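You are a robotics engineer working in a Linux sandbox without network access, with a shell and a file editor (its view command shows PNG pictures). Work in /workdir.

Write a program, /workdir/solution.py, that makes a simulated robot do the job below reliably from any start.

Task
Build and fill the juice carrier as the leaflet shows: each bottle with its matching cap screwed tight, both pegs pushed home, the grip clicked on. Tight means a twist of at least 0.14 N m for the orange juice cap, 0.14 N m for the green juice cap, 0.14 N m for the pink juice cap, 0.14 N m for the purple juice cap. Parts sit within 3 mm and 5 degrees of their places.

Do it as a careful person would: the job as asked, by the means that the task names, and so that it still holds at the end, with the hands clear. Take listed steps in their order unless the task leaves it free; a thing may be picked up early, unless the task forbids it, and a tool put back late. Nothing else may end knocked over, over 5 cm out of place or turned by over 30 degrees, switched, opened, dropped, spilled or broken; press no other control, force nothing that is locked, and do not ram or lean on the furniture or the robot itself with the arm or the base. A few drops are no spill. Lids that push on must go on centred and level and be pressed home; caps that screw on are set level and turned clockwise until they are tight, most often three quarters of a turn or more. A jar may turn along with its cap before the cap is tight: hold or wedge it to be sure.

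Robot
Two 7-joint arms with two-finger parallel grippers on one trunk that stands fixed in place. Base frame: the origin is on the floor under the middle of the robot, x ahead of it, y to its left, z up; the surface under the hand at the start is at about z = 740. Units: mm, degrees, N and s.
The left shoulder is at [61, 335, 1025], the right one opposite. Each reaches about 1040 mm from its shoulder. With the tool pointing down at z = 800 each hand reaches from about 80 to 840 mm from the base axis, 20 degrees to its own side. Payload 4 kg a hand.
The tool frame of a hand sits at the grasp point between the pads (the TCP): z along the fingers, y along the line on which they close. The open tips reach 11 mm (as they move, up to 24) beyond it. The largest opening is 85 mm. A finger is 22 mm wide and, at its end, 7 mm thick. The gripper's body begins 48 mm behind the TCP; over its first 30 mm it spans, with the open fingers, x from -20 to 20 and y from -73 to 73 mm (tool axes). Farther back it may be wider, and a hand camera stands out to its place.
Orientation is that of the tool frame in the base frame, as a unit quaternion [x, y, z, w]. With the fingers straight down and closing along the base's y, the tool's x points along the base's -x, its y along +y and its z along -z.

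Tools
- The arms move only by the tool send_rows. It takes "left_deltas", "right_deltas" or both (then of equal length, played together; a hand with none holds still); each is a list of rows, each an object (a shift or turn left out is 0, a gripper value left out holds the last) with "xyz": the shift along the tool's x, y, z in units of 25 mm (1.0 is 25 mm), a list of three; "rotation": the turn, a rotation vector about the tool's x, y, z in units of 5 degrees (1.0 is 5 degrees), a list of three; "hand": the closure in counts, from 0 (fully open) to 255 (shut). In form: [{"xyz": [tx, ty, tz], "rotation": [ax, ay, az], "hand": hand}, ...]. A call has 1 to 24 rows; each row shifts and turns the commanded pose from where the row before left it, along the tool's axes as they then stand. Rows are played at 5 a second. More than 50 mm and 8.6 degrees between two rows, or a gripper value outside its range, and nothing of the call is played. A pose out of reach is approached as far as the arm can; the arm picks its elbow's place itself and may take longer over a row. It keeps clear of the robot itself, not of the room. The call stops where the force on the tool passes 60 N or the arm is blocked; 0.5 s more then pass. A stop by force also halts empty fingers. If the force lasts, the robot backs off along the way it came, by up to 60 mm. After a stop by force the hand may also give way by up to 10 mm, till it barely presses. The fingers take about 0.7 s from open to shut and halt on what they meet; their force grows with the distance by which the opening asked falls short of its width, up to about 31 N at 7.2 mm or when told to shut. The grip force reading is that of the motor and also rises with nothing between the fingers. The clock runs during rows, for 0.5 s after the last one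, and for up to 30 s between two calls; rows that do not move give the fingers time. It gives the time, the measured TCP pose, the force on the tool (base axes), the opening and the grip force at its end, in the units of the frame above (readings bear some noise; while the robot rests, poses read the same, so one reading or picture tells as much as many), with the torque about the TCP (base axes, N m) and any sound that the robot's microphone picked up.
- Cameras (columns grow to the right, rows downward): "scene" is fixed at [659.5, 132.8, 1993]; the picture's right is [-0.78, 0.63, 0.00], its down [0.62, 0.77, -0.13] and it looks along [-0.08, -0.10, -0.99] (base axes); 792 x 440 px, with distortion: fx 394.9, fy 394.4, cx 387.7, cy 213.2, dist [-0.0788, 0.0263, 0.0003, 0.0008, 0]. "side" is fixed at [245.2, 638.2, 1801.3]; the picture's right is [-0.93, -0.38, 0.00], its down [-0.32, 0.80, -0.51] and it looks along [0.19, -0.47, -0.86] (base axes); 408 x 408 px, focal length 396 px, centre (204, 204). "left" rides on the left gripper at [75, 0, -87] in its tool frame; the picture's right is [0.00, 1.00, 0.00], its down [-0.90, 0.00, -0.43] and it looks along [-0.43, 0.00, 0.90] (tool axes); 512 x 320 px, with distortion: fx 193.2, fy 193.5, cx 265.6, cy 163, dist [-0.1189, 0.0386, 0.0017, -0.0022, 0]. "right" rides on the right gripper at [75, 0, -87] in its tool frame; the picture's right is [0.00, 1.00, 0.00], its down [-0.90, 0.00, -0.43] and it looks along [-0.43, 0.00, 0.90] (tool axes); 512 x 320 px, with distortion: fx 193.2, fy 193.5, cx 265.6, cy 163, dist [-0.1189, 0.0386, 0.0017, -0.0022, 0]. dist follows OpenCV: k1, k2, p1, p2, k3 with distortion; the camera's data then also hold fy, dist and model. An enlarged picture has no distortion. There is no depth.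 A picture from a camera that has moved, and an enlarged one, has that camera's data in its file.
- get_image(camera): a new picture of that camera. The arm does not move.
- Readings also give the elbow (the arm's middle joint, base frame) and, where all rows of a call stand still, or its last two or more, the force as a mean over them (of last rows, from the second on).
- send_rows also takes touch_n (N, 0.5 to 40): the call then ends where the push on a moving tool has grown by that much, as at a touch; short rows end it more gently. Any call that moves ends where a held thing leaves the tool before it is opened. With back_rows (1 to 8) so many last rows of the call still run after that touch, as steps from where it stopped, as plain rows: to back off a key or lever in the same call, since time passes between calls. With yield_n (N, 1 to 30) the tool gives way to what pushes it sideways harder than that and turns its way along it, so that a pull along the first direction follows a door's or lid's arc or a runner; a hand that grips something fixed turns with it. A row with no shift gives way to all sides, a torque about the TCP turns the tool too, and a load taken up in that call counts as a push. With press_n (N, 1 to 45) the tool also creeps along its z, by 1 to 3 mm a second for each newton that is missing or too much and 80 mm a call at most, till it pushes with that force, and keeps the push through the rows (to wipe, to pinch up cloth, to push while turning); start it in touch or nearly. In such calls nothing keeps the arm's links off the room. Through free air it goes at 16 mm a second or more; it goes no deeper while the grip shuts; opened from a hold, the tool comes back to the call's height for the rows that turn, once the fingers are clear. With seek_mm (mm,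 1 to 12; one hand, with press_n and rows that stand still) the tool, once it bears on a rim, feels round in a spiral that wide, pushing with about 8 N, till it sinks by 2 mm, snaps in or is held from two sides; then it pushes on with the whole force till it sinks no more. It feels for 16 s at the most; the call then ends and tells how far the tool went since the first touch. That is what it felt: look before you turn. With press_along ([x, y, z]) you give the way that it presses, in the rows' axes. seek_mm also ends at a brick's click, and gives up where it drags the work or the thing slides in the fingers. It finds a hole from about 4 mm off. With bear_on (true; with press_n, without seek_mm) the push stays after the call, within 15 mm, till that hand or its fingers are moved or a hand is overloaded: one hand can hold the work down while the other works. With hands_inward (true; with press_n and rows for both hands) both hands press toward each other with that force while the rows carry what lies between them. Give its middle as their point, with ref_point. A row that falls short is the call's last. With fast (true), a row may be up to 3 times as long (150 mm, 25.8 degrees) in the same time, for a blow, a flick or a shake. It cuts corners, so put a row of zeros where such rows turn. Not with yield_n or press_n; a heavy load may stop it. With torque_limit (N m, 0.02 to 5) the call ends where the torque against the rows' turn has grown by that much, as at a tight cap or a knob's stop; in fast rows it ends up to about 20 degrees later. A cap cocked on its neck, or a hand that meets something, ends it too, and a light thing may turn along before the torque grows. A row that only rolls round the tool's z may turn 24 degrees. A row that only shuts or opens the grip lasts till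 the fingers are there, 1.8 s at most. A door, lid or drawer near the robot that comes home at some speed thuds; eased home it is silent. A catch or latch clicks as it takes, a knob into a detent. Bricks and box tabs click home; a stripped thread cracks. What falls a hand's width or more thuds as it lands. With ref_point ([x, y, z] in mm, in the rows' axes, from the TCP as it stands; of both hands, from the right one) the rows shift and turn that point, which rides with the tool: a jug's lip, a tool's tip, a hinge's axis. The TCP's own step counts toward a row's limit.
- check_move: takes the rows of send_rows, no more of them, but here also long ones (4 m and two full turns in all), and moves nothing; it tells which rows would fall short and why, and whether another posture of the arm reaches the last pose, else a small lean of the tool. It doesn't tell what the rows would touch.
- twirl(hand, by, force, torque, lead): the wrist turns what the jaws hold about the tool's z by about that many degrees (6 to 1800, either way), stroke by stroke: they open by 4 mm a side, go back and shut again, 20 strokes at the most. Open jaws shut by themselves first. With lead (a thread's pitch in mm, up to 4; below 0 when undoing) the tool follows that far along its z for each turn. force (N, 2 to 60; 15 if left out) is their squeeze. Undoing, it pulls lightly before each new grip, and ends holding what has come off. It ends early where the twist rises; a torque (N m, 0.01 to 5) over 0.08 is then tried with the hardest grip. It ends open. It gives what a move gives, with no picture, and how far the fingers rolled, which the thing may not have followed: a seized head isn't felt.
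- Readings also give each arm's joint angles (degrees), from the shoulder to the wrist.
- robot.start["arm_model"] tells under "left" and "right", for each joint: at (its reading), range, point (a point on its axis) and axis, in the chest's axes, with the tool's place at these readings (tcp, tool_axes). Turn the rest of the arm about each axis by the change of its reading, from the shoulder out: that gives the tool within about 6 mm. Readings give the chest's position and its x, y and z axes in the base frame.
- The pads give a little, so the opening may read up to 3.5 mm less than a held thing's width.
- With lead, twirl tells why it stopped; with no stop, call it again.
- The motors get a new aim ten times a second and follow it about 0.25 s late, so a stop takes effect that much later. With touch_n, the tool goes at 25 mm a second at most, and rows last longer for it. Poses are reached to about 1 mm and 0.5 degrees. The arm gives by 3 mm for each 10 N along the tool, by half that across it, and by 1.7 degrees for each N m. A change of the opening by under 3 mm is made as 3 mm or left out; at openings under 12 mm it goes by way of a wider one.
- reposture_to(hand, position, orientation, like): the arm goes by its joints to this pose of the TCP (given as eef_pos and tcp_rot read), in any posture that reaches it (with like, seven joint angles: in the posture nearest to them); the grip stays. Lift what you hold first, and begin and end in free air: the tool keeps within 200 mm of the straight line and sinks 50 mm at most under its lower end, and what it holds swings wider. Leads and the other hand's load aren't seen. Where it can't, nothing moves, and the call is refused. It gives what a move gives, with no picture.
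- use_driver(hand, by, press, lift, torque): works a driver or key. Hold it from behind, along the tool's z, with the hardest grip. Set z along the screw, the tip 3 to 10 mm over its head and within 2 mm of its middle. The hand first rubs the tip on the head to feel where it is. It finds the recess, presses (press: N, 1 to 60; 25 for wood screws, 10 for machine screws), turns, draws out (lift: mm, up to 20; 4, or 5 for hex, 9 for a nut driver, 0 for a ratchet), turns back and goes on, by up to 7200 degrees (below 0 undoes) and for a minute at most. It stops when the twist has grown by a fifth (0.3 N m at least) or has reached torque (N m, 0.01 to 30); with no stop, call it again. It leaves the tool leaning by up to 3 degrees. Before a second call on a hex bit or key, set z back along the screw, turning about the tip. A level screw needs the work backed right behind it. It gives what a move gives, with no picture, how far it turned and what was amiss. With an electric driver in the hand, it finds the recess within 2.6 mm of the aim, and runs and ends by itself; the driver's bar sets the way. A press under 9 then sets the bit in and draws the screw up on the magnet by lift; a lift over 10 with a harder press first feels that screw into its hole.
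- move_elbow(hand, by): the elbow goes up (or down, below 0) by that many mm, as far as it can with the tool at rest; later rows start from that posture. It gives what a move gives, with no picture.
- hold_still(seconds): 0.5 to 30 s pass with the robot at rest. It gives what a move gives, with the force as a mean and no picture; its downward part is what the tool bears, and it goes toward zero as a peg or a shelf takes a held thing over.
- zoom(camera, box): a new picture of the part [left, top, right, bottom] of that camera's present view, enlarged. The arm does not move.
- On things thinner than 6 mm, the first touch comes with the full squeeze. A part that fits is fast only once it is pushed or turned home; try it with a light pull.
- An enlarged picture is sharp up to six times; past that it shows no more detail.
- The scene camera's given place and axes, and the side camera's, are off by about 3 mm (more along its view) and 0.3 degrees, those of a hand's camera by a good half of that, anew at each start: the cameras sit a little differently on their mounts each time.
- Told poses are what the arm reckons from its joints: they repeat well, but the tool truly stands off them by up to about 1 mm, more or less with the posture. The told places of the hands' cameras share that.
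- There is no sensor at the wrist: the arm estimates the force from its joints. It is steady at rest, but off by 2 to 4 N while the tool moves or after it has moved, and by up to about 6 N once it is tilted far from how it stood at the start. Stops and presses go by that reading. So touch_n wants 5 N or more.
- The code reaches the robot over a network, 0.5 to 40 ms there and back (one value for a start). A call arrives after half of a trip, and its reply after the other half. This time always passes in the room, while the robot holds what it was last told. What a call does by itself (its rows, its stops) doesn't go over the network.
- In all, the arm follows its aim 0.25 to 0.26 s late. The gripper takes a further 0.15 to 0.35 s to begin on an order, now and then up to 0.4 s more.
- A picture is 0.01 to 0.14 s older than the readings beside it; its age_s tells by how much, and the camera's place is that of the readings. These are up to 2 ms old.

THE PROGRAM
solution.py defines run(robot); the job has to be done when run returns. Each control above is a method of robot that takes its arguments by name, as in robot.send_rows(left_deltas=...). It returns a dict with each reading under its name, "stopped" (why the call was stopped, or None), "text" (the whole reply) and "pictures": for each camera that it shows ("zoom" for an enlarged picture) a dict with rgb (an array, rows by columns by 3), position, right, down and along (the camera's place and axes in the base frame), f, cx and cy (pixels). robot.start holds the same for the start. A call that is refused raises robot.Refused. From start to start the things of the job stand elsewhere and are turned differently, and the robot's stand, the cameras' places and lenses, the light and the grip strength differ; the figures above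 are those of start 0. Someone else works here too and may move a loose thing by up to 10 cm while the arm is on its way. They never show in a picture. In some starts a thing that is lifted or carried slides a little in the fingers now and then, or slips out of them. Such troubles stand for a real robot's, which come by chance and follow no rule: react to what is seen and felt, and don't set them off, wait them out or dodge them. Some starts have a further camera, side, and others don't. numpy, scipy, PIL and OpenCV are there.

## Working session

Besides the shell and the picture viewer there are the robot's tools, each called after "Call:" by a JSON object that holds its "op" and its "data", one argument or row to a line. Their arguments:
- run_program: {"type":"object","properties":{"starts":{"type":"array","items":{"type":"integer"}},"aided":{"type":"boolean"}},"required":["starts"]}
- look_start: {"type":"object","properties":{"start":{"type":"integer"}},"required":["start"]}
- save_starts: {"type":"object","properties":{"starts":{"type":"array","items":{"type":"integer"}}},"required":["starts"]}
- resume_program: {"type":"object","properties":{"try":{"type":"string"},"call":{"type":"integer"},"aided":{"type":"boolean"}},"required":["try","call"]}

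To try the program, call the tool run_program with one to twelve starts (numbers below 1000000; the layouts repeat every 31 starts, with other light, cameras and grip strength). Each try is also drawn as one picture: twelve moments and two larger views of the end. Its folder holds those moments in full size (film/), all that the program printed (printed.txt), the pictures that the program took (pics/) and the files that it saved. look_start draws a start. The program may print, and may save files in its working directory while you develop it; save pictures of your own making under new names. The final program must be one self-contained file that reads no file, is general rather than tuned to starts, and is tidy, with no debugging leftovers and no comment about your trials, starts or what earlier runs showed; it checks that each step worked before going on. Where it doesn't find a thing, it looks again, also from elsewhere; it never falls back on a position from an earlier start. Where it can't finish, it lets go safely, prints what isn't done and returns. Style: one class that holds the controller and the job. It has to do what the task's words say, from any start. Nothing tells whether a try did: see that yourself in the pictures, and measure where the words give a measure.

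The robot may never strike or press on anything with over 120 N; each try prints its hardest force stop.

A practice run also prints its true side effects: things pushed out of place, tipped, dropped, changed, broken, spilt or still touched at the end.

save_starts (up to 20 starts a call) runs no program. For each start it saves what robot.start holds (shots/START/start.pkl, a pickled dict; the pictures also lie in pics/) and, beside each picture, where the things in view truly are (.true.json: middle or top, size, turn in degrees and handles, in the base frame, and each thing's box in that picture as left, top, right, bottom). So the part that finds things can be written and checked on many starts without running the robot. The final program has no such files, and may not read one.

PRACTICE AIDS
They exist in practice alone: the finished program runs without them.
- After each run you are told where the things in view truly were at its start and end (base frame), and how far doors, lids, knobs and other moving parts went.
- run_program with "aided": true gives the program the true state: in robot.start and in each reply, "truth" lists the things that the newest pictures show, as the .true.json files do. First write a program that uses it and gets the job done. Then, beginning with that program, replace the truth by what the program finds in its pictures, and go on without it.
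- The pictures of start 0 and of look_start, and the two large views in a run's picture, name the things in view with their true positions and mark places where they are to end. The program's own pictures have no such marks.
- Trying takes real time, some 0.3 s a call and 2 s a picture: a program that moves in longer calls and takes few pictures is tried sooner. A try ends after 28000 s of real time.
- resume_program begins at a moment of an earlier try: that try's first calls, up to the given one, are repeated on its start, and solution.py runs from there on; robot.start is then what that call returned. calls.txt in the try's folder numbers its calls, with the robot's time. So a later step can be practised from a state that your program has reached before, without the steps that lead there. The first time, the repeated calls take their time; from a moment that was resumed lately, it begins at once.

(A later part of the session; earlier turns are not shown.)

```bash
cd /workdir; cat src/d_arm.py
```

```text
def tool_pose(numbers):
    """The tool's pose from six numbers: its place, its lean from straight down (two) and its twist."""
    return frame(numbers[:3]) @ turn((*numbers[3:5], 0)) @ frame(yaw=numbers[5]) @ DOWN


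def arm_vector(hand, pose):
    return place_of(pose) - WRIST * pose[:3, 2] - SHOULDER * (1, SIDE[hand], 1)


def is_level(pose):
    return pose[2, 2] > -0.3


def posture(hand, pose):
    """The seven joint angles that reach the pose with the elbow at its highest."""
    mirror = np.array([1, SIDE[hand], 1])
    x, y, z = arm_vector(hand, pose) * mirror
    span = np.clip(norm((x, y, z)), UPPER_ARM - FOREARM + 1, UPPER_ARM + FOREARM - 1)
    bend = np.arccos((span ** 2 - UPPER_ARM ** 2 - FOREARM ** 2) / (2 * UPPER_ARM * FOREARM))
    lean = np.arctan2(np.hypot(x, y), z) - np.arctan2(FOREARM * np.sin(bend), UPPER_ARM + FOREARM * np.cos(bend))
    heading, lean, bend = np.degrees([np.arctan2(y, x), lean, bend])
    forearm = frame(yaw=heading) @ turn((lean + bend) * Y)
    r = forearm[:3, :3].T @ (pose[:3, :3] * np.outer(mirror, mirror))
    sign = -1 if is_level(pose) else 1
    wrist = np.degrees([np.arctan2(sign * r[1, 2], sign * r[0, 2]), sign * np.arccos(np.clip(r[2, 2], -1, 1)),
                        np.arctan2(-sign * r[2, 1], sign * r[2, 0])])
    return np.r_[-heading, lean, 0, bend, wrist]


def tool_numbers(hand, pose):
    """The inverse of tool_pose, with the twist inside the range of that hand's last joint."""
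    lean = unit(np.cross(-Z, pose[:3, 2])) * np.degrees(np.arccos(np.clip(-pose[2, 2], -1, 1)))
    joints = posture(hand, pose)
    near = SIDE[hand] * (180 - joints[0] - joints[6] + joints[4] * np.cos(np.radians(joints[1] + joints[3])))
    return np.r_[place_of(pose), lean[:2], near + wrap(yaw_of(turn(-lean) @ pose @ DOWN) - near)]


def strain(hand, pose):
    """Zero for a comfortable pose, infinite for one out of reach."""
    span = norm(arm_vector(hand, pose))
    if not ARM_SPAN[0] <= span <= ARM_SPAN[1]:
        return np.inf
    joints = posture(hand, pose)
    heading, swing, bend, twist = np.abs(joints[[0, 4, 5, 6]] - (0, 0, 0, EASY_TWIST))
    if heading > 90 or swing > 135 or bend > 113 or twist > 150:
        return np.inf
    excess = np.array([span - 680, 320 - span, heading - 65, 12 - joints[1], swing - 90, bend - 100, 25 - bend, twist - 90])
    return ((excess.clip(0) / (30, 30, 8, 10, 20, 8, 10, 35)) ** 2).sum()


def within_reach(hand, pose, roomy=False):
    """The pose, shifted level as far as is needed; if roomy, also so that the elbow stays ahead of the shoulder."""
    arm = arm_vector(hand, pose)
    level = np.sqrt(max(np.clip(norm(arm), ARM_SPAN[0], ARM_SPAN[1]) ** 2 - arm[2] ** 2, 0))
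    under_elbow = FOREARM ** 2 - (0.98 * UPPER_ARM - arm[2]) ** 2
    if roomy and under_elbow > 0:
        level = max(level, 0.2 * UPPER_ARM + np.sqrt(under_elbow))
    return frame(unit(arm * (1, 1, 0)) * (level - norm(arm[:2]))) @ pose


def upright_tool(hand, place, twist=0.0):
    """The tool pointing down at that place, turned by so much from the middle of its range."""
    x, y, _ = np.asarray(place) - SHOULDER * (1, SIDE[hand], 1)
    return tool_pose([*place, 0, 0, np.degrees(np.arctan2(y, x)) + SIDE[hand] * (180 - EASY_TWIST + twist)])


def poses_between(hand, start, end, step=45.0):
    a, b = tool_numbers(hand, start), tool_numbers(hand, end)
    n = int(max(norm((b - a)[:3]) / step, (norm((b - a)[3:5]) + abs(b[5] - a[5])) / 8)) + 1
    return [tool_pose(a + (b - a) * (k + 1) / n) for k in range(n)]


def rows_along(start, poses):
    steps = [inv(a) @ b for a, b in zip([start, *poses], poses)]
    return [{"xyz": (place_of(s) / 25).tolist(), "rotation": (rotvec_of(s) / 5).tolist()} for s in steps]


def closure(gap):
    return int(np.clip(round((85.1 - gap) * 3), 0, 255))


@functools.cache
def gripper_body(gap, boxes=None):
    """The gripper, or its first so many boxes, as a body that hides things and stands in the way."""
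    return shape(*[box(*(bounds + np.outer((-1.5, 1.5), X + Z)).T) for bounds in gripper_boxes(gap)[:boxes]], spacing=5.0)


def arm_line(hand, pose):
    """Points along the middle of the arm, from the elbow to the gripper."""
    heading, lean = posture(hand, pose)[:2]
    elbow = frame(SHOULDER, -heading) @ turn(lean * Y) @ frame(UPPER_ARM * Z)
    joints = [place_of(elbow) * (1, SIDE[hand], 1), apply(pose, -WRIST * Z), apply(pose, -170 * Z)]
    return np.vstack([np.linspace(a, b, 6) for a, b in zip(joints, joints[1:])])


def arms_apart(poses):
    return cKDTree(arm_line("left", poses["left"])).query(arm_line("right", poses["right"]))[0].min()


def from_above(pose, hold, table):
    """Whether the hand comes from above and stays over the table in that hold on a thing with that pose."""
    tool = pose @ hold["pose"]
    return tool[2, 2] < -0.49 and lowest_point(tool, hold["width"]) > table + 0.4


def partners(name, tool, gap):
    """The holds in which a hand can take over a board from the other one, whose tool has that pose on it."""
    points = skins([(gripper_body(gap + 16), tool)])[::3]
    return [{**hold, "opening": 26} for hold in GRASPS[kind_of(name)] if hold["cost"] < 0.5
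            and abs(hold["pose"][:3, 2] @ tool[:3, 2]) < 0.3
            and box_distance(apply(inv(hold["pose"]), points), gripper_boxes(26)) > 8]


class Setback(Exception):
    """An attempt has failed in a way that may be tried again."""


class CarrierJob:
    """Controls both arms and does the job."""

    def __init__(self, robot):
        self.robot = robot
        self.reading = dict(robot.start)
        self.table = TABLE
        self.things = {name: frame((0, y, 12)) for name, y in RACK_SLOTS.items()}
        self.things["rack"] = frame()                      # pose of each thing that was found and is not in a hand
        self.racked = list(RACK_SLOTS)                     # the boards that stand in the rack
        self.built = []                                    # the parts that are in the carrier
        self.astray = {}                                   # parts that may have fallen, with where they last were
        self.held = {hand: None for hand in SIDE}          # name and pose in the tool frame
        self.grip_gap = {hand: 0.0 for hand in SIDE}       # the opening at the last grip
        self.origin = None                                 # where the held thing stood
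        self.finished = []                                 # the steps done that do not add a part
        self.sounds = []
        self.scene_error, self.tiles, self.top = None, {}, None
        self.aim = {hand: self.tool(hand) for hand in SIDE}
        self.aim_checks = {hand: 1 for hand in SIDE}
        self.lens = {camera: as_view(picture) for camera, picture in robot.start["pictures"].items()}
        self.mount = {hand: inv(self.tool(hand)) @ self.lens[hand]["pose"] for hand in SIDE}
        self.mount_error = {hand: None for hand in SIDE}

    # -------------------------------------------------------------- readings and plain moves

    def call(self, control, **arguments):
        reply = getattr(self.robot, control)(**arguments)
        self.reading.update(reply)
        self.sounds += [line for line in reply["text"].splitlines() if line.startswith("heard")]
        return reply

    def tool(self, hand):
        pose = frame(self.reading[f"{hand}_eef_pos"])
        pose[:3, :3] = Rotation.from_quat(self.reading[f"{hand}_tcp_rot"]).as_matrix()
        return pose

    def gap(self, hand):
        return self.reading[f"{hand}_finger_gap"]

    def force(self, hand):
        return np.array(self.reading[f"{hand}_wrist_force"], float)

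    def reset_aim(self, hand):
        self.aim[hand], self.aim_checks[hand] = self.tool(hand), 1

    def follow(self, hand, poses, gap=None, **options):
        """Moves through the poses. Returns whether the hand got to the last one."""
        for first in range(0, len(poses), 24):
            part = poses[first:first + 24]
            rows = rows_along(self.aim[hand], part)
            if gap is not None:
                rows[0]["hand"] = closure(gap)
            reply = self.call("send_rows", **{f"{hand}_deltas": rows}, **options)
            self.aim[hand] = part[-1]
            if reply["stopped"]:
                self.reset_aim(hand)
            self.check_hold(hand)
            if reply["stopped"]:
                return False
        error = inv(self.aim[hand]) @ self.tool(hand)
        if norm(place_of(error)) > 4 or norm(rotvec_of(error)) > 2:
            self.reset_aim(hand)
            return False
        if not options and norm(place_of(error)) < 1.5:
            # Rows start from the robot's own aim, which is only known as the mean of where the tool stops.
            self.aim_checks[hand] += 1
            share = 1 / min(self.aim_checks[hand], 8)
            self.aim[hand] = self.aim[hand] @ frame(share * place_of(error)) @ turn(share * rotvec_of(error))
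        return True

    def check_hold(self, hand):
        if self.held[hand] and self.gap(hand) < self.grip_gap[hand] - 3:
            name = self.held[hand][0]
            self.lose(name)
            raise Setback(f"the {name} slipped out of the fingers")

    def slide(self, hand, goal, step=45.0, **options):
        """A straight move that ends at rest."""
        return self.follow(hand, poses_between(hand, self.aim[hand], goal, step) + [goal], **options)

    def slide_both(self, goals, step):
        paths = {hand: poses_between(hand, self.aim[hand], goals[hand], step) for hand in SIDE}
        count = max(len(path) for path in paths.values())
        reply = self.call("send_rows", **{f"{hand}_deltas": rows_along(self.aim[hand], path) + [{}] * (count - len(path))
                                          for hand, path in paths.items()})
        self.aim.update({hand: self.tool(hand) for hand in SIDE} if reply["stopped"] else goals)
        return not reply["stopped"]

    def set_gap(self, hand, gap):
        self.call("send_rows", **{f"{hand}_deltas": [{"hand": closure(gap)}]})

    # -------------------------------------------------------------- the room

    def pose(self, name):
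        for hand, load in self.held.items():
            if load and load[0] == name:
                return self.tool(hand) @ load[1]
        return self.things[name]

    def group(self, name):
        """The things that move as one with the named one."""
        if name == "base":
            return ["base", *self.built]
        return ["rack", *self.racked] if name in ("rack", *self.racked) else [name]

    def note(self, name, pose):
        """Notes where a thing is. What stands in the base, or with it in the rack, goes along."""
        change = pose @ inv(self.things.setdefault(name, pose))
        for other in self.group(name):
            self.things[other] = change @ self.things[other]

    def is_loose(self, name):
        return name in self.things and name not in ("base", *self.racked, *self.built)

    def lose(self, name):
        """Notes that a thing is no longer known to be where it was."""
        if name != "base":
            self.astray[name] = self.pose(name)
        self.things.pop(name, None)
        self.built = [other for other in self.built if other != name]
        self.held = {hand: None if load and load[0] == name else load for hand, load in self.held.items()}

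    def bodies(self, *skipped):
        """Model and pose of everything in the room and in the hands, but for the named things."""
        names = [*self.things, *[load[0] for load in self.held.values() if load]]
        return [(model_of(name), self.pose(name)) for name in names if name not in skipped]

    def gripper(self, hand):
        return gripper_body(round(self.gap(hand))), self.tool(hand)

    def obstacles(self, *skipped):
        return skins(self.bodies(*skipped))

    def clearance(self, tool, gap, points, load=None):
        """Free distance round the gripper, and round what it holds, at that pose."""
        local = apply(inv(tool), points)
        near = (np.abs(local[:, 0] - 24) < 110) & (np.abs(local[:, 1]) < 105) & (local[:, 2] < 56)
        result = min(30, lowest_point(tool, gap) - self.table + 8, box_distance(local[near], gripper_boxes(gap)))
        if load:
            model, pose = model_of(load[0]), tool @ load[1]
            result = min(result, box_distance(apply(inv(pose), points), model["bounds"][None]),
                         apply(pose, model["corners"])[:, 2].min() - self.table + 8)
        return result

    def crowding(self, tool, width, opening, points):
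        """The cost of coming to that pose with the fingers so far open, and of closing them to the width."""
        free = min(self.clearance(tool @ frame(-back * Z), opening, points) for back in (0, 20, 45, 85))
        return np.inf if free < 0.5 or lowest_point(tool, width) < self.table - 0.5 else 6 * max(0, 1 - free / 8) ** 2

    def route(self, hand, goal, gap):
        """A way to the goal that keeps clear of everything. A load is kept low, and goes round things rather than over."""
        start, load = self.aim[hand], self.held[hand]
        points = np.vstack([self.obstacles(load and load[0])[::3], skins([self.gripper(OTHER[hand])])])
        ends = [(self.clearance(pose, gap, points, load), place_of(pose)) for pose in (start, goal)]
        way, floor = (place_of(goal) - place_of(start)) * (1, 1, 0), min(start[2, 3], goal[2, 3])
        track = [start, *poses_between(hand, start, goal, 30)]

        def lifted(pose, height):
            return within_reach(hand, frame((height - pose[2, 3]) * Z) @ pose, norm(way) > 250)

        def lowest(pose):
            margin = min(22, *[free - 2 + 0.3 * norm((place - place_of(pose))[:2]) for free, place in ends])
            heights = np.arange(floor if load else pose[2, 3], 1300, 15)
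            return next((z for z in heights if self.clearance(lifted(pose, z), gap, points, load) >= margin), 1300)

        options = []
        for bow in (0, 0.2, -0.2, 0.4, -0.4) if norm(way) > 150 else (0,):
            bulge = bow * np.outer(np.sin(np.linspace(0, np.pi, len(track))), np.cross(Z, way))
            poses = [frame(aside) @ pose for aside, pose in zip(bulge, track)][1:-1]
            heights = np.array([start[2, 3], *[lowest(pose) for pose in poses], goal[2, 3]])
            heights[1:-1] = np.max([heights[:-2], heights[1:-1], heights[2:]], 0)
            heights = np.minimum(np.maximum.accumulate(heights), np.maximum.accumulate(heights[::-1])[::-1])[1:-1]
            if not poses:
                return [goal, goal]
            first, last = [within_reach(hand, frame(max(0, z - pose[2, 3]) * Z) @ pose)
                           for pose, z in ((start, heights[0]), (goal, heights[-1]))]
            corners = [first, first, *[lifted(pose, z) for pose, z in zip(poses, heights)], last, last, goal, goal]
            options.append((heights.mean() + 60 * abs(bow) + 5 * (heights.max() - 1150).clip(0), corners))
            if not load and heights.max() < 1150:
                break
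        corners = min(options, key=lambda option: option[0])[1]
        return sum([poses_between(hand, a, b) for a, b in zip([start, *corners], corners)], [])

    def travel(self, hand, goal, gap=None):
        if not self.follow(hand, self.route(hand, goal, max(self.gap(hand), gap or 0)), gap):
            if self.reading["stopped"] or not self.slide(hand, goal):
                raise Setback(f"the {hand} hand did not get to its goal")

    def reposture(self, hand, goal):
        """Goes to a pose in free air by the joints, and so ends with the elbow up and the wrist unwound."""
        self.call("reposture_to", hand=hand, position=place_of(goal).tolist(), like=posture(hand, goal).tolist(),
                  orientation=Rotation.from_matrix(goal[:3, :3]).as_quat().tolist())
        self.reset_aim(hand)
        self.check_hold(hand)

    def prepare(self, hand, goal):
        """Brings the arm into a posture from which plain moves lead to the goal."""
        def raised(pose):
            return within_reach(hand, frame(((1140 if self.held[hand] else 1090) - pose[2, 3]) * Z) @ pose, True)

        joints, best = np.array(self.reading[f"{hand}_joint angles"]), posture(hand, self.tool(hand))
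        if joints[1] < 0 or np.abs(joints - best).max() > 100 or is_level(self.aim[hand]):
            self.slide(hand, raised(self.aim[hand]))
            self.reposture(hand, raised(upright_tool(hand, place_of(self.aim[hand]))))
        if is_level(goal):
            self.travel(hand, raised(upright_tool(hand, place_of(goal) - 100 * goal[:3, 2])))
            self.reposture(hand, raised(goal))

    def reach(self, hand, goal):
        """Takes the empty hand to a pose, with the other one out of the way."""
        self.park(OTHER[hand])
        self.prepare(hand, goal)
        self.travel(hand, within_reach(hand, goal), 85)

    def park(self, hand):
        """Takes the hand out to its own side, out of the other's way and out of the pictures."""
        rest = upright_tool(hand, (260, 730 * SIDE[hand], 1000))
        if norm(place_of(self.aim[hand]) - place_of(rest)) > 10:
            self.prepare(hand, rest)
            self.travel(hand, rest, 85)

    # -------------------------------------------------------------- looking

    def picture(self, camera, points=None, margin=12.0):
        """A new picture, enlarged to the points with that margin (mm) round them."""
        lens = dict(self.lens[camera])
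        if camera in SIDE:
            lens["pose"] = self.tool(camera) @ self.mount[camera]
        size = np.array(lens["rgb"].shape[1::-1])
        picture = None
        if points is not None:
            uv = project(lens, np.vstack([points + margin * d for d in np.r_[np.eye(3), -np.eye(3)]]))
            low, high = uv.min(0).clip(0, size), uv.max(0).clip(0, size)
            finest = lens["f"] / (3.2 * norm(points.mean(0) - place_of(lens["pose"])))
            half = size / 2 * max(((high - low) / size).max(), finest, 1 / 5)
            if half[0] < 0.45 * size[0]:
                middle = ((low + high) / 2).clip(half, size - half)
                corners = np.r_[middle - half, middle + half].round().astype(int).tolist()
                picture = self.call("zoom", camera=camera, box=corners)["pictures"]["zoom"]
        picture = picture or self.call("get_image", camera=camera)["pictures"][camera]
        if camera not in SIDE:
            return as_view(picture)
        tool, error = self.tool(camera), self.mount_error[camera]
        view = as_view(picture, np.eye(4) if error is None else tool @ error @ inv(tool))
        view["covers"] = [(gripper_body(round(self.gap(camera)), 16), tool), self.gripper(OTHER[camera])]
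        return view

    def vantage(self, hand, points, worth, *skipped):
        """The pose from which that hand's camera best sees the points. worth rates (0 to 1) the directions to it."""
        middle, other = points.mean(0), OTHER[hand]
        covers = [*self.bodies(*skipped), self.gripper(other)]
        swept = [(self.gripper(other)[0], self.tool(other) @ frame(yaw=yaw)) for yaw in range(0, 360, 60)]
        obstacles, best = skins([*self.bodies(), *swept])[::3], (np.inf, None)
        tools = [frame(middle) @ sight for sight in SIGHTS]
        costs = [strain(hand, tool) + 15 * (1 - worth(unit(place_of(tool @ self.mount[hand]) - middle))) for tool in tools]
        for cost, tool in sorted(zip(costs, tools), key=lambda option: option[0]):
            if cost >= best[0]:
                break
            if arms_apart({hand: tool, other: self.aim[other]}) > 230 and self.clearance(tool, 85, obstacles) >= 30:
                cost += 15 * (1 - unhidden(points, place_of(tool @ self.mount[hand]), covers).mean())
                cost += len(poses_between(hand, self.aim[hand], tool)) / 10
                best = min(best, (cost, tool), key=lambda option: option[0])
        return best[1]

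    def overview(self):
        """A sharp view of the whole table, pieced together from enlarged pictures of the scene camera."""
        for hand in sorted(SIDE, key=lambda hand: -SIDE[hand] * self.aim[hand][1, 3]):
            self.park(hand)
        whole = self.picture("scene")
        size = np.array(whole["rgb"].shape[1::-1])
        tile = size * min(1, 1.25 * whole["f"] / (whole["pose"][2, 3] - self.table))
        uv = project(whole, box(np.arange(300, 1000, 25), np.arange(-680, 700, 25), (self.table, self.table + 80)))
        uv = uv[(uv > 0).all(1) & (uv < size).all(1)]
        low, high = np.minimum(uv.min(0), size - tile), np.maximum(uv.max(0) - tile, 0)
        counts = np.ceil((high - low).clip(0) / (0.92 * tile)).astype(int) + 1
        for corner in itertools.product(*[np.linspace(low[k], high[k], counts[k]) for k in (0, 1)]):
            inside = ((uv > corner) & (uv < corner + tile)).all(1)
            left, top, right, bottom = corners = np.r_[corner, corner + tile].astype(int).tolist()
            tones = whole["tones"][top:bottom, left:right]
            if inside.any() and (corner not in self.tiles or norm(tones - self.tiles[corner][0], axis=2).max() > 0.2):
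                self.tiles[corner] = tones, as_view(self.call("zoom", camera="scene", box=corners)["pictures"]["zoom"])
        view = top_view([whole, *[view for _, view in self.tiles.values()]], (200, -800), (1250, 800), self.table, 1.25)
        return view if self.scene_error is None else {**view, "pose": self.scene_error @ view["pose"]}

    def find(self, view, name):
        """Searches a picture for a thing. Returns whether it was found; if not, it stays where it was last seen."""
        old, group = self.things.get(name), self.group(name)
        parts = [(model_of(other), paint_of(other), np.eye(4) if other == name else inv(old) @ self.things[other])
                 for other in group]
        rest = {**view, "vacant": view["vacant"].copy()}
        for other, pose in self.things.items():
            if other != name and sort_of(other) == sort_of(name):
                blank_out(rest, model_of(other), pose)
        pose, merit = search(rest, parts, frame(self.table * Z), yaws_of(name if len(group) == 1 else "rack"))
        self.found(name, view, pose, merit)
        if merit < (0.45 if name == "grip" else 0.25):          # shadows have the grip's colour
            return False
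        if old is not None:
            period = SYMMETRY[kind_of(name)]
            pose = pose @ frame(yaw=period * round((yaw_of(old) - yaw_of(pose)) / period))
        if old is None or norm(place_of(pose) - place_of(old)) > 6 or norm(rotvec_of(inv(old) @ pose)) > 15:
            self.note(name, pose)
        for model, _, place in parts:
            blank_out(view, model, pose @ place)
        return True

    def survey(self, wanted):
        """Finds everything on the table anew, as things may have been moved. The wanted thing has to be found."""
        view = self.overview()
        changed = norm(view["tones"] - (self.top or view)["tones"], axis=2) > 0.2
        self.top = view
        for name in KIT:
            if name not in (*self.built, *self.racked, *self.astray):
                self.find(view, name)
        for name in ("base", "rack", *self.astray, wanted):
            if name not in self.things or self.things[name][2, 3] < self.table - 50:
                if not (name in self.astray and self.hunt(name, view, changed) or self.find(view, name)):
                    self.look_around(name)
                self.astray.pop(name, None)

    def hunt(self, name, top, changed):
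        """Searches for a part that may have fallen, however it lies. Returns whether it was found."""
        model, paint = model_of(name), paint_of(name)
        radius = norm(model["bounds"][1] - model["middle"])
        mass = cv2.GaussianBlur(paint_map(top, paint) * (top["vacant"] + changed), (0, 0), radius / 4)
        spots = []
        while len(spots) < 3 and mass.max() > 0.08:
            peak = cv2.minMaxLoc(mass)[3]
            cv2.circle(mass, peak, int(radius + 30), 0, -1)
            spots.append(point_under(top, peak, self.table + 20))
        spots.insert(1, np.r_[apply(self.astray[name], model["middle"])[:2], self.table + 40])
        for spot in spots:
            views = self.views_round(spot, radius + 45)
            for view, other in itertools.product(views, self.things):
                if paint_of(other) == paint:
                    blank_out(view, model_of(other), self.things[other])
            result = len(views) > 1 and locate(model, paint, views, spot, self.bodies(), self.table)
            self.hunted(name, views, spot, result)
            if result and result["support"] > 0.5 and result["share"] > 0.35:
                pose = at_rest(model, result["pose"], self.table)
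                if name.startswith("green slat") and not reads_upright(views, pose):
                    pose = pose @ about(model["middle"], turn(180 * X))
                self.things[name] = max(same_poses(name, pose), key=lambda pose: pose[2, 2])
                return True
        return False

    def views_round(self, spot, radius):
        """Pictures of a place from three sides, by the hand that is nearer to it."""
        hand, views = "left" if spot[1] > 0 else "right", []
        self.park(OTHER[hand])
        for _ in range(3):
            rays = [unit(place_of(view["pose"]) - spot) for view in views]
            tool = self.vantage(hand, spot + ring(radius / 2, 10), lambda ray: min([1, *norm(ray - rays, axis=1)] if rays else ray[2:]))
            if tool is not None:
                self.reach(hand, tool)
                views.append(self.picture(hand, spot[None], radius))
        return views

    def look_around(self, name):
        """Searches for a thing that the scene camera does not show with the hands' cameras."""
        likely = "right" if kind_of(name) in ("cap", "bottle") else "left"
        for hand in (likely, OTHER[likely]):
            for x, y, twist in ((650, 330, 0), (450, 400, 90), (450, 150, -90), (650, 60, 0), (600, 560, 0)):
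                self.reach(hand, upright_tool(hand, (x, y * SIDE[hand], 1030), twist))
                view = self.picture(hand)
                for model, pose in self.bodies(*self.group(name)) + view["covers"]:
                    blank_out(view, model, pose, 4)
                if self.find(view, name):
                    return
        raise Setback(f"the {name} is nowhere to be seen")

    def corners(self, *names):
        return np.vstack([apply(self.pose(name), model_of(name)["corners"]) for name in names])

    def refine(self, name, views, shift, angle):
        """Fits a standing thing to pictures, up to about that shift and turn from where it is thought to be."""
        model, near = model_of(name), np.array([shift, shift, 0.7, 0.05, 0.05, angle])
        result = fit_twice(model, self.pose(name), views, near, near * (3, 3, 1, 1, 1, 2),
                           frame(apply(self.pose(name), model["middle"])), self.bodies(name))
        result["share"] = paint_share(views[0], model, paint_of(name), result["pose"], self.bodies(name))
        self.seen(name, views, result)
        return result

    def calibrate(self, hand):
        """Finds how the hand's camera sits on its mount, from views of the base from all round."""
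        shots, self.mount_error[hand] = [], None
        for twist, height in ((-100, 170), (0, 215), (100, 170)):
            place = place_of(self.pose("base")) + height * Z
            self.reach(hand, upright_tool(hand, place, twist))
            view = self.picture(hand, self.corners("base"))
            rough = self.refine("base", [view], 4, 2)
            result = fit(MODELS["base"], rough["pose"], [view], (1, 1, 1, 0.4, 0.4, 0.4), view["pose"])
            self.seen("base", [view], result)
            if result["support"] < 0.35:
                raise Setback("the base is not where it should be")
            shots.append((self.tool(hand), *result["matches"][0]))
        base, camera = self.pose("base"), frame(place_of(self.mount[hand]))

        def unpack(v):
            return moved(np.eye(4), camera, v[:6]), base @ frame(v[6:9], v[9])

        def residuals(v):
            error, pose = unpack(v)
            parts = [np.r_[v[:6], v[8]] / (2, 2, 2, 0.3, 0.3, 0.3, 1)]
            for tool, view, points, uv, normal, weight in shots:
                shown = project({**view, "pose": tool @ error @ inv(tool) @ view["pose"]}, apply(pose, points))
                parts.append(((shown - uv) * normal).sum(1) * np.sqrt(weight))
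            return np.concatenate(parts)

        solution = least_squares(residuals, np.zeros(10))
        self.mount_error[hand], self.things["base"] = unpack(solution.x)
```

```bash
cd /workdir; sed -n 1,330p src/e_job.py
```

```text
    # -------------------------------------------------------------- planning

    def choose(self, name, pose, goals, grasps, rise=20.0, hands=SIDE):
        """Cost, hand, grasp and goal of the best way to take a thing from that pose to one of the goals."""
        points, options = self.obstacles(name), []
        for hand, hold in itertools.product(hands, grasps):
            tool = pose @ hold["pick"]
            cost = hold["cost"] + strain(hand, tool)
            cost = max(cost, hold["cost"] + strain(hand, frame(25 * Z) @ tool)) if cost < np.inf else cost
            for goal in goals if cost < np.inf else ():
                tool = goal @ hold["pose"]
                options.append((cost + max(strain(hand, tool), strain(hand, frame(rise * Z) @ tool)), hand, hold, goal))
        best, known = (np.inf, None, None, None), {}

        def crowding(tool, width, opening):
            key = tool.tobytes()
            if key not in known:
                known[key] = self.crowding(tool, width, opening, points)
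            return known[key]

        for cost, hand, hold, goal in sorted(options, key=lambda option: option[0]):
            if cost >= best[0]:
                break
            cost += crowding(pose @ hold["pick"], hold["width"], hold["opening"])
            if cost < best[0]:
                cost += crowding(frame(3 * Z) @ goal @ hold["pose"], hold["width"], min(85, hold["width"] + 8))
            if cost < best[0]:
                best = (cost, hand, hold, goal)
        return best

    def free_places(self, name, hands=SIDE, taken=None):
        """Poses on the table with room round them, away from the base or from the taken pose, the handiest first."""
        grid = np.array(list(itertools.product(range(330, 760, 25), range(-575, 600, 25))), float)
        taken = place_of(self.pose("base") if taken is None else taken)
        room = np.minimum(cKDTree(self.obstacles(name)[:, :2]).query(grid)[0], norm(grid - taken[:2], axis=1) - 150)
        room -= norm(model_of(name)["corners"][:, :2], axis=1).max()
        here = place_of(self.pose(name))[:2]
        taker = max(hands, key=lambda hand: SIDE[hand] * here[1])
        spans = [norm(grid - SHOULDER[:2] * (1, side), axis=1) for side in (SIDE[taker], np.sign(here[1]))]
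        cost = np.abs(spans[0] - 520) + 2 * (spans[1] - 650).clip(0) + 0.6 * norm(grid - here, axis=1) + 4 * (70 - room).clip(0)
        places = []
        for k in np.argsort(cost):
            if room[k] > 20 and len(places) < 4 and all(norm(grid[k] - other) > 70 for other in places):
                places.append(grid[k])
        return [frame((*place, self.table), yaw) for place in places for yaw in range(0, 360, 30)]

    def plan(self, name, goals, rise, hands=SIDE):
        """Hand, grasp and goal to take a part to one of the goals. An awkward one is first moved to a better place."""
        kind = kind_of(name)
        cost, *choice = self.choose(name, self.pose(name), goals, GRASPS[kind], rise, hands)
        if cost > 9 and name not in RACK_SLOTS:
            stops = [(self.choose(name, place, goals, GRASPS[kind], rise, hands)[0], place)
                     for place in self.free_places(name, hands) if yaw_of(place) % 360 < SYMMETRY[kind] - 1]
            least = min([later for later, _ in stops], default=np.inf)
            places = [place @ frame(yaw=yaw) for later, place in stops if later <= least + 2
                      for yaw in range(0, 360, SYMMETRY[kind])]
            first, *move = self.choose(name, self.pose(name), places, ROUGH_GRASPS[kind])
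            if max(first, least) + 3 < cost:
                self.relocate(name, *move)
                self.survey(name)
                cost, *choice = self.choose(name, self.pose(name), goals, GRASPS[kind], rise, hands)
        if cost == np.inf:
            self.make_room(name)
        return choice

    def way_from(self, name, taken):
        """Cost, hand, grasp and goal of the best way to move a thing away from that pose."""
        return self.choose(name, self.pose(name), self.free_places(name, taken=taken), ROUGH_GRASPS[kind_of(name)])

    def make_room(self, name):
        """For a part that cannot be gripped: moves its nearest neighbour away, and gives up this attempt."""
        skin = cKDTree(apply(self.pose(name), model_of(name)["skin"]))
        distances = {other: skin.query(apply(pose, model_of(other)["skin"]))[0].min() for other, pose in self.things.items()
                     if other not in (name, "base", "rack", "leaflet", "handle", *self.built) and not self.has_fallen(other)}
        for other in sorted(distances, key=distances.get):
            cost, *move = self.way_from(other, self.pose(name)) if distances[other] < 70 else [np.inf]
            if cost < np.inf:
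                self.relocate(other, *move)
                break
        raise Setback(f"there was no room to grip the {name}")

    def seats(self, name, *seats):
        """The poses that a part may have in those seats in the base."""
        return [self.pose("base") @ seat @ frame(yaw=yaw) for seat in seats for yaw in range(0, 360, SYMMETRY[kind_of(name)])]

    # -------------------------------------------------------------- picking and placing

    def observe(self, name, views, shift, angle):
        """Notes exactly where pictures show a thing."""
        result = self.refine(name, views, shift, angle)
        loose = self.is_loose(name)
        if result["count"] < 30 and not loose:
            return
        if result["support"] < 0.3 or (loose and result["share"] < 0.25):
            if loose:
                self.lose(name)
            raise Setback(f"the {name} is not where it was")
        self.note(name, result["pose"])

    def inspect(self, hand, name, tool, shift=4.0, angle=4.0):
        """Looks at a thing from that pose of the hand."""
        self.reach(hand, tool)
        self.observe(name, [self.picture(hand, self.corners(name), 20)], shift, angle)

    def grip(self, hand, name, hold):
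        """Goes in with the open fingers and shuts them on a thing."""
        tool = self.pose(name) @ hold["pick"]
        tool = frame(max(0, self.table + 0.8 - lowest_point(tool, hold["width"])) * Z) @ tool
        self.slide(hand, tool @ frame(-40 * Z), gap=hold["opening"])
        if not self.slide(hand, tool, 10, touch_n=8):
            raise Setback(f"the fingers met something beside the {name}")
        self.set_gap(hand, 0)
        if not -4 < self.gap(hand) - hold["width"] < hold["slack"]:
            self.set_gap(hand, hold["opening"])
            raise Setback(f"the fingers missed the {name}")
        along = place_of(inv(self.pose(name) @ hold["pick"]) @ self.tool(hand)) * (1, 0, 1)
        self.held[hand], self.grip_gap[hand] = (name, frame(-along) @ inv(hold["pose"])), min(self.gap(hand), hold["width"])

    def take(self, hand, name, hold, lift=25.0):
        """Looks at a thing from close by, grips it and lifts it."""
        self.inspect(hand, name, self.pose(name) @ hold["pick"] @ frame(-85 * Z))
        self.grip(hand, name, hold)
        way = self.pose(name)[:3, 2] if name in self.racked else Z
        self.origin, self.racked = self.things.pop(name), [other for other in self.racked if other != name]
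        self.slide(hand, frame(lift * way) @ self.aim[hand], 10)

    def let_go(self, hand, opening, back=45.0):
        """Opens the fingers and draws them back."""
        name = self.held[hand][0]
        self.things[name] = self.pose(name)
        self.held[hand] = None
        self.set_gap(hand, opening)
        self.slide(hand, within_reach(hand, self.aim[hand] @ frame(-back * Z)), 20)

    def carry(self, hand, goal):
        """Takes the held thing to that pose."""
        tool = goal @ inv(self.held[hand][1])
        if is_level(tool) != is_level(self.aim[hand]):
            self.prepare(hand, tool)
        self.travel(hand, tool)

    def lower(self, hand, goal, step=5.0, touch=6.0):
        """Moves the held thing straight to that pose, or till it touches. Returns how far it is short."""
        tool = goal @ inv(self.held[hand][1])
        way = unit(place_of(tool) - place_of(self.aim[hand]))
        self.slide(hand, tool, step, touch_n=touch)
        return (place_of(tool) - place_of(self.tool(hand))) @ way

    def set_down(self, hand, goal):
        """Puts the held thing down at that pose."""
        name = self.held[hand][0]
        self.carry(hand, frame(20 * Z) @ goal)
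        self.check_load(hand, [self.picture(hand, self.corners(name), 20)])
        self.carry(hand, frame(15 * Z) @ goal)
        self.lower(hand, frame(-1.5 * Z) @ goal)
        self.let_go(hand, self.gap(hand) + (10 if name in RACK_SLOTS else 24))
        self.things[name] = goal

    def put_aside(self, hand):
        """Stands the held thing on a free place, or else puts it back where it was."""
        (name, held), points = self.held[hand], self.obstacles(self.held[hand][0])
        places = [] if name in ("base", "handle") else self.free_places(name, [hand])
        costs = [strain(hand, place @ inv(held)) for place in places]
        costs = [cost + self.crowding(frame(3 * Z) @ place @ inv(held), self.gap(hand), self.gap(hand), points)
                 if cost < 30 else cost for cost, place in zip(costs, places)]
        self.set_down(hand, [*places, self.origin][np.argmin([*costs, 30])])

    def relocate(self, name, hand, hold, goal):
        if hand is None:
            raise Setback(f"there is no way to move the {name}")
        self.take(hand, name, hold)
        self.set_down(hand, goal)

    def check_load(self, hand, views):
        """Fits the held thing to pictures: it may have slid or swung between the pads."""
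        name, axes = self.held[hand][0], self.tool(hand) @ frame(16 * Z)
        near, far = (0.3, 0.4, 1.2, 0.4, 0.8, 0.4), (4, 0.5, 5, 0.5, 6, 0.5)
        result = fit_twice(model_of(name), self.pose(name), views, near if len(views) == 1 else (2, 0.5, 2, 0.5, 2, 0.5), far,
                           axes, self.bodies(name))
        self.seen(name, views, result)
        self.held[hand] = (name, inv(self.tool(hand)) @ result["pose"])

    def side_view(self, hand, host, *names):
        """A picture of things by that hand's camera, made to agree with what is known of the host's pose."""
        view, model = self.picture(hand, self.corners(host, *names), 5), model_of(host)
        result = fit(model, self.pose(host), [view], (1.2, 1.2, 1.2, 0.1, 0.1, 0.1),
                     frame(apply(self.pose(host), model["middle"])), self.bodies(host))
        self.seen(host, [view], result)
        return {**view, "pose": self.pose(host) @ inv(result["pose"]) @ view["pose"]} if result["support"] > 0.4 else view

    def line_up(self, hand, hosts, place):
        """Carries the held part to a pose relative to the thing that takes it. Both hands' cameras look at them there."""
        name, other = self.held[hand][0], OTHER[hand]
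        self.carry(hand, self.pose(hosts[-1]) @ place)
        points = apply(self.pose(name), model_of(name)["edges"][:, 0])
        post = self.vantage(other, points[::len(points) // 50], lambda ray: abs(ray @ self.aim[hand][:3, 1]), name)
        if post is not None:
            self.prepare(other, post)
            self.travel(other, post, 85)
        for _ in range(3):
            self.carry(hand, self.pose(hosts[-1]) @ place)
            views = [self.picture(hand, self.corners(name, *hosts), 3)]
            for host in hosts:
                self.observe(host, views, 1.5, 1.5)
            self.check_load(hand, views if post is None else [*views, self.side_view(other, hosts[0], name)])
            error = inv(self.pose(hosts[-1]) @ place) @ self.pose(name)
            if norm(place_of(error)) < 7 and norm(rotvec_of(error)) < 4:
                return

    def ease_in(self, hand, start, depth, radius):
        """Lowers the held part from that pose in small circles, so that it finds the edges of its opening."""
        back = inv(self.held[hand][1])
        self.slide(hand, start @ back, 15)
        poses = []
        for k, share in enumerate(np.linspace(0, 1, 2 * int(depth) + 1)[1:]):
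            swing = radius * min(1, 3 * np.sin(np.pi * share))
            poses.append(start @ frame((swing * np.cos(1.25 * k), swing * np.sin(1.25 * k), -depth * share)) @ back)
        return self.follow(hand, poses, touch_n=8)

    def feed(self, hand, goal, mouths):
        """Lowers the held part into its seat, circling at the heights of the mouths and wherever it catches."""
        name, mouths, catches = self.held[hand][0], list(mouths), 0
        while catches < 3:
            if mouths:
                start = goal @ frame((mouths.pop(0) + 2) * Z)
                free = self.pose(name)[2, 3] < start[2, 3] + 8 or self.lower(hand, start) < 2
                free = free and self.ease_in(hand, start, min(7, start[2, 3] - goal[2, 3]), 1 + 0.6 * catches)
            else:
                free = self.lower(hand, goal @ frame(-1 * Z)) < 4
                if free:
                    return True
            if not free:
                catches += 1
                mouths.insert(0, self.pose(name)[2, 3] - goal[2, 3] + 3)
        return False

    def misfit(self, hand, name, seat):
        """Looks at a part in the carrier and notes its pose. Returns that pose relative to its seat."""
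        views = [self.picture(hand, self.corners("base", name), 5)]
        self.observe("base", views, 3, 2)
        self.things[name] = self.pose("base") @ seat
        if norm(place_of(self.aim[OTHER[hand]]) - place_of(self.pose(name))) < 400:
            views.append(self.side_view(OTHER[hand], "base", name))
        result = fit_twice(model_of(name), self.pose(name), views, (1.5, 1.5, 1.5, 1, 1, 2), (6, 3, 6, 2, 2, 4),
                           others=self.bodies(name))
        result["share"] = paint_share(views[0], model_of(name), paint_of(name), result["pose"], self.bodies(name))
        self.seen(name, views, result)
        if result["support"] < 0.25 or result["share"] < 0.12:
            self.lose(name)
            raise Setback(f"the {name} is not in the carrier")
        self.things[name] = result["pose"]
        return inv(self.pose("base") @ seat) @ result["pose"]

    def confirm(self, hand, name, seat):
        """Counts a part as built if it is seen to sit in its seat."""
        error = self.misfit(hand, name, seat)
        if norm(place_of(error)) > 5 or norm(rotvec_of(error)) > 6:
            raise Setback(f"the {name} does not sit right")
        self.things[name] = self.pose("base") @ seat
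        self.built.append(name)

    # -------------------------------------------------------------- fallen parts

    def has_fallen(self, name):
        return self.is_loose(name) and kind_of(name) in PINCH_LINES and self.pose(name)[2, 2] < 0.994

    def way_to_rest(self, name, rest):
        """Cost, hand, grasp, goal and start of the best way to lay a fallen part on a free place, turned like that pose."""
        rest = frame(-place_of(rest)) @ rest
        rest = frame(-apply(rest, model_of(name)["corners"])[:, 2].min() * Z) @ rest
        goals, options = [place @ rest for place in self.free_places(name)], []
        holds = [hold for hold in pinches(kind_of(name)) if from_above(frame(self.table * Z) @ rest, hold, self.table)]
        for pose in same_poses(name, self.pose(name)):
            options.append((*self.choose(name, pose, goals, [hold for hold in holds if from_above(pose, hold, self.table)]), pose))
        return min(options, key=lambda option: option[0])

    def turn_up(self, name):
        """Stands a fallen part upright, with one hand or from hand to hand; or else lays it down so that it can be."""
        pose = self.pose(name)
        rests = [(0, np.eye(4)), *[(25, turn(rotvec)) for rotvec in SIDE_TURNS.get(kind_of(name), [])], (50, pose)]
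        options = [(way[0] + extra, *way[1:]) for extra, rest in rests for way in [self.way_to_rest(name, rest)]]
        if name in RACK_SLOTS:
            holds = [hold for hold in pinches(kind_of(name)) if hold["width"] > 6 and from_above(pose, hold, self.table)
                     and partners(name, hold["pose"], hold["width"])]
            cost, hand, hold, _ = self.choose(name, pose, [pose], holds)
            options.append((cost / 2 + 15, hand, hold, None, pose))
        cost, hand, hold, goal, self.things[name] = min(options, key=lambda option: option[0])
        if cost == np.inf:
            self.make_room(name)
        elif goal is not None:
            self.relocate(name, hand, hold, goal)
        else:
            self.take(hand, name, hold)
            self.hand_over(hand)
            self.put_aside(OTHER[hand])

    def meeting(self, giver):
        """The pose in the air at which the other hand can best take over the held board, and its hold."""
        (name, held), taker = self.held[giver], OTHER[giver]
        points, options = self.obstacles(name)[::2], []
        for hold in partners(name, inv(held), round(self.gap(giver))):
            level = swing(-inv(held)[:3, 2] - hold["pose"][:3, 2], Z) @ frame(-model_of(name)["middle"])
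            for x, y, height, yaw in itertools.product((380, 480), (-120, 0, 120), (90, 170, 260), range(0, 360, 20)):
                pose = frame((x, y, self.table + height), yaw) @ level
                tools = {giver: pose @ inv(held), taker: pose @ hold["pose"]}
                cost = sum(strain(hand, tool @ frame(-back * Z)) for hand, tool in tools.items() for back in (0, 85))
                options.append((cost + hold["cost"] + height / 50, tools, pose, hold))
        for cost, tools, pose, hold in sorted(options, key=lambda option: option[0]):
            if cost < np.inf and arms_apart(tools) > 200 and min(
                    self.clearance(tools[giver], 60, points, self.held[giver]), self.clearance(tools[taker], 60, points)) > 25:
                return pose, hold
        raise Setback(f"there is no room to hand over the {name}")

    def hand_over(self, giver):
        name, taker = self.held[giver][0], OTHER[giver]
        pose, hold = self.meeting(giver)
        self.carry(giver, pose)
        self.prepare(taker, pose @ hold["pose"])
        self.travel(taker, pose @ hold["pose"] @ frame(-85 * Z), 85)
        self.check_load(giver, [self.picture(hand, self.corners(name), 15) for hand in SIDE])
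        self.grip(taker, name, hold)
        self.held[giver] = None
        self.set_gap(giver, self.gap(giver) + 16)
        self.slide(giver, self.aim[giver] @ frame(-70 * Z), 20)
        self.park(giver)

    # -------------------------------------------------------------- the steps of the leaflet

    def working_place(self):
```

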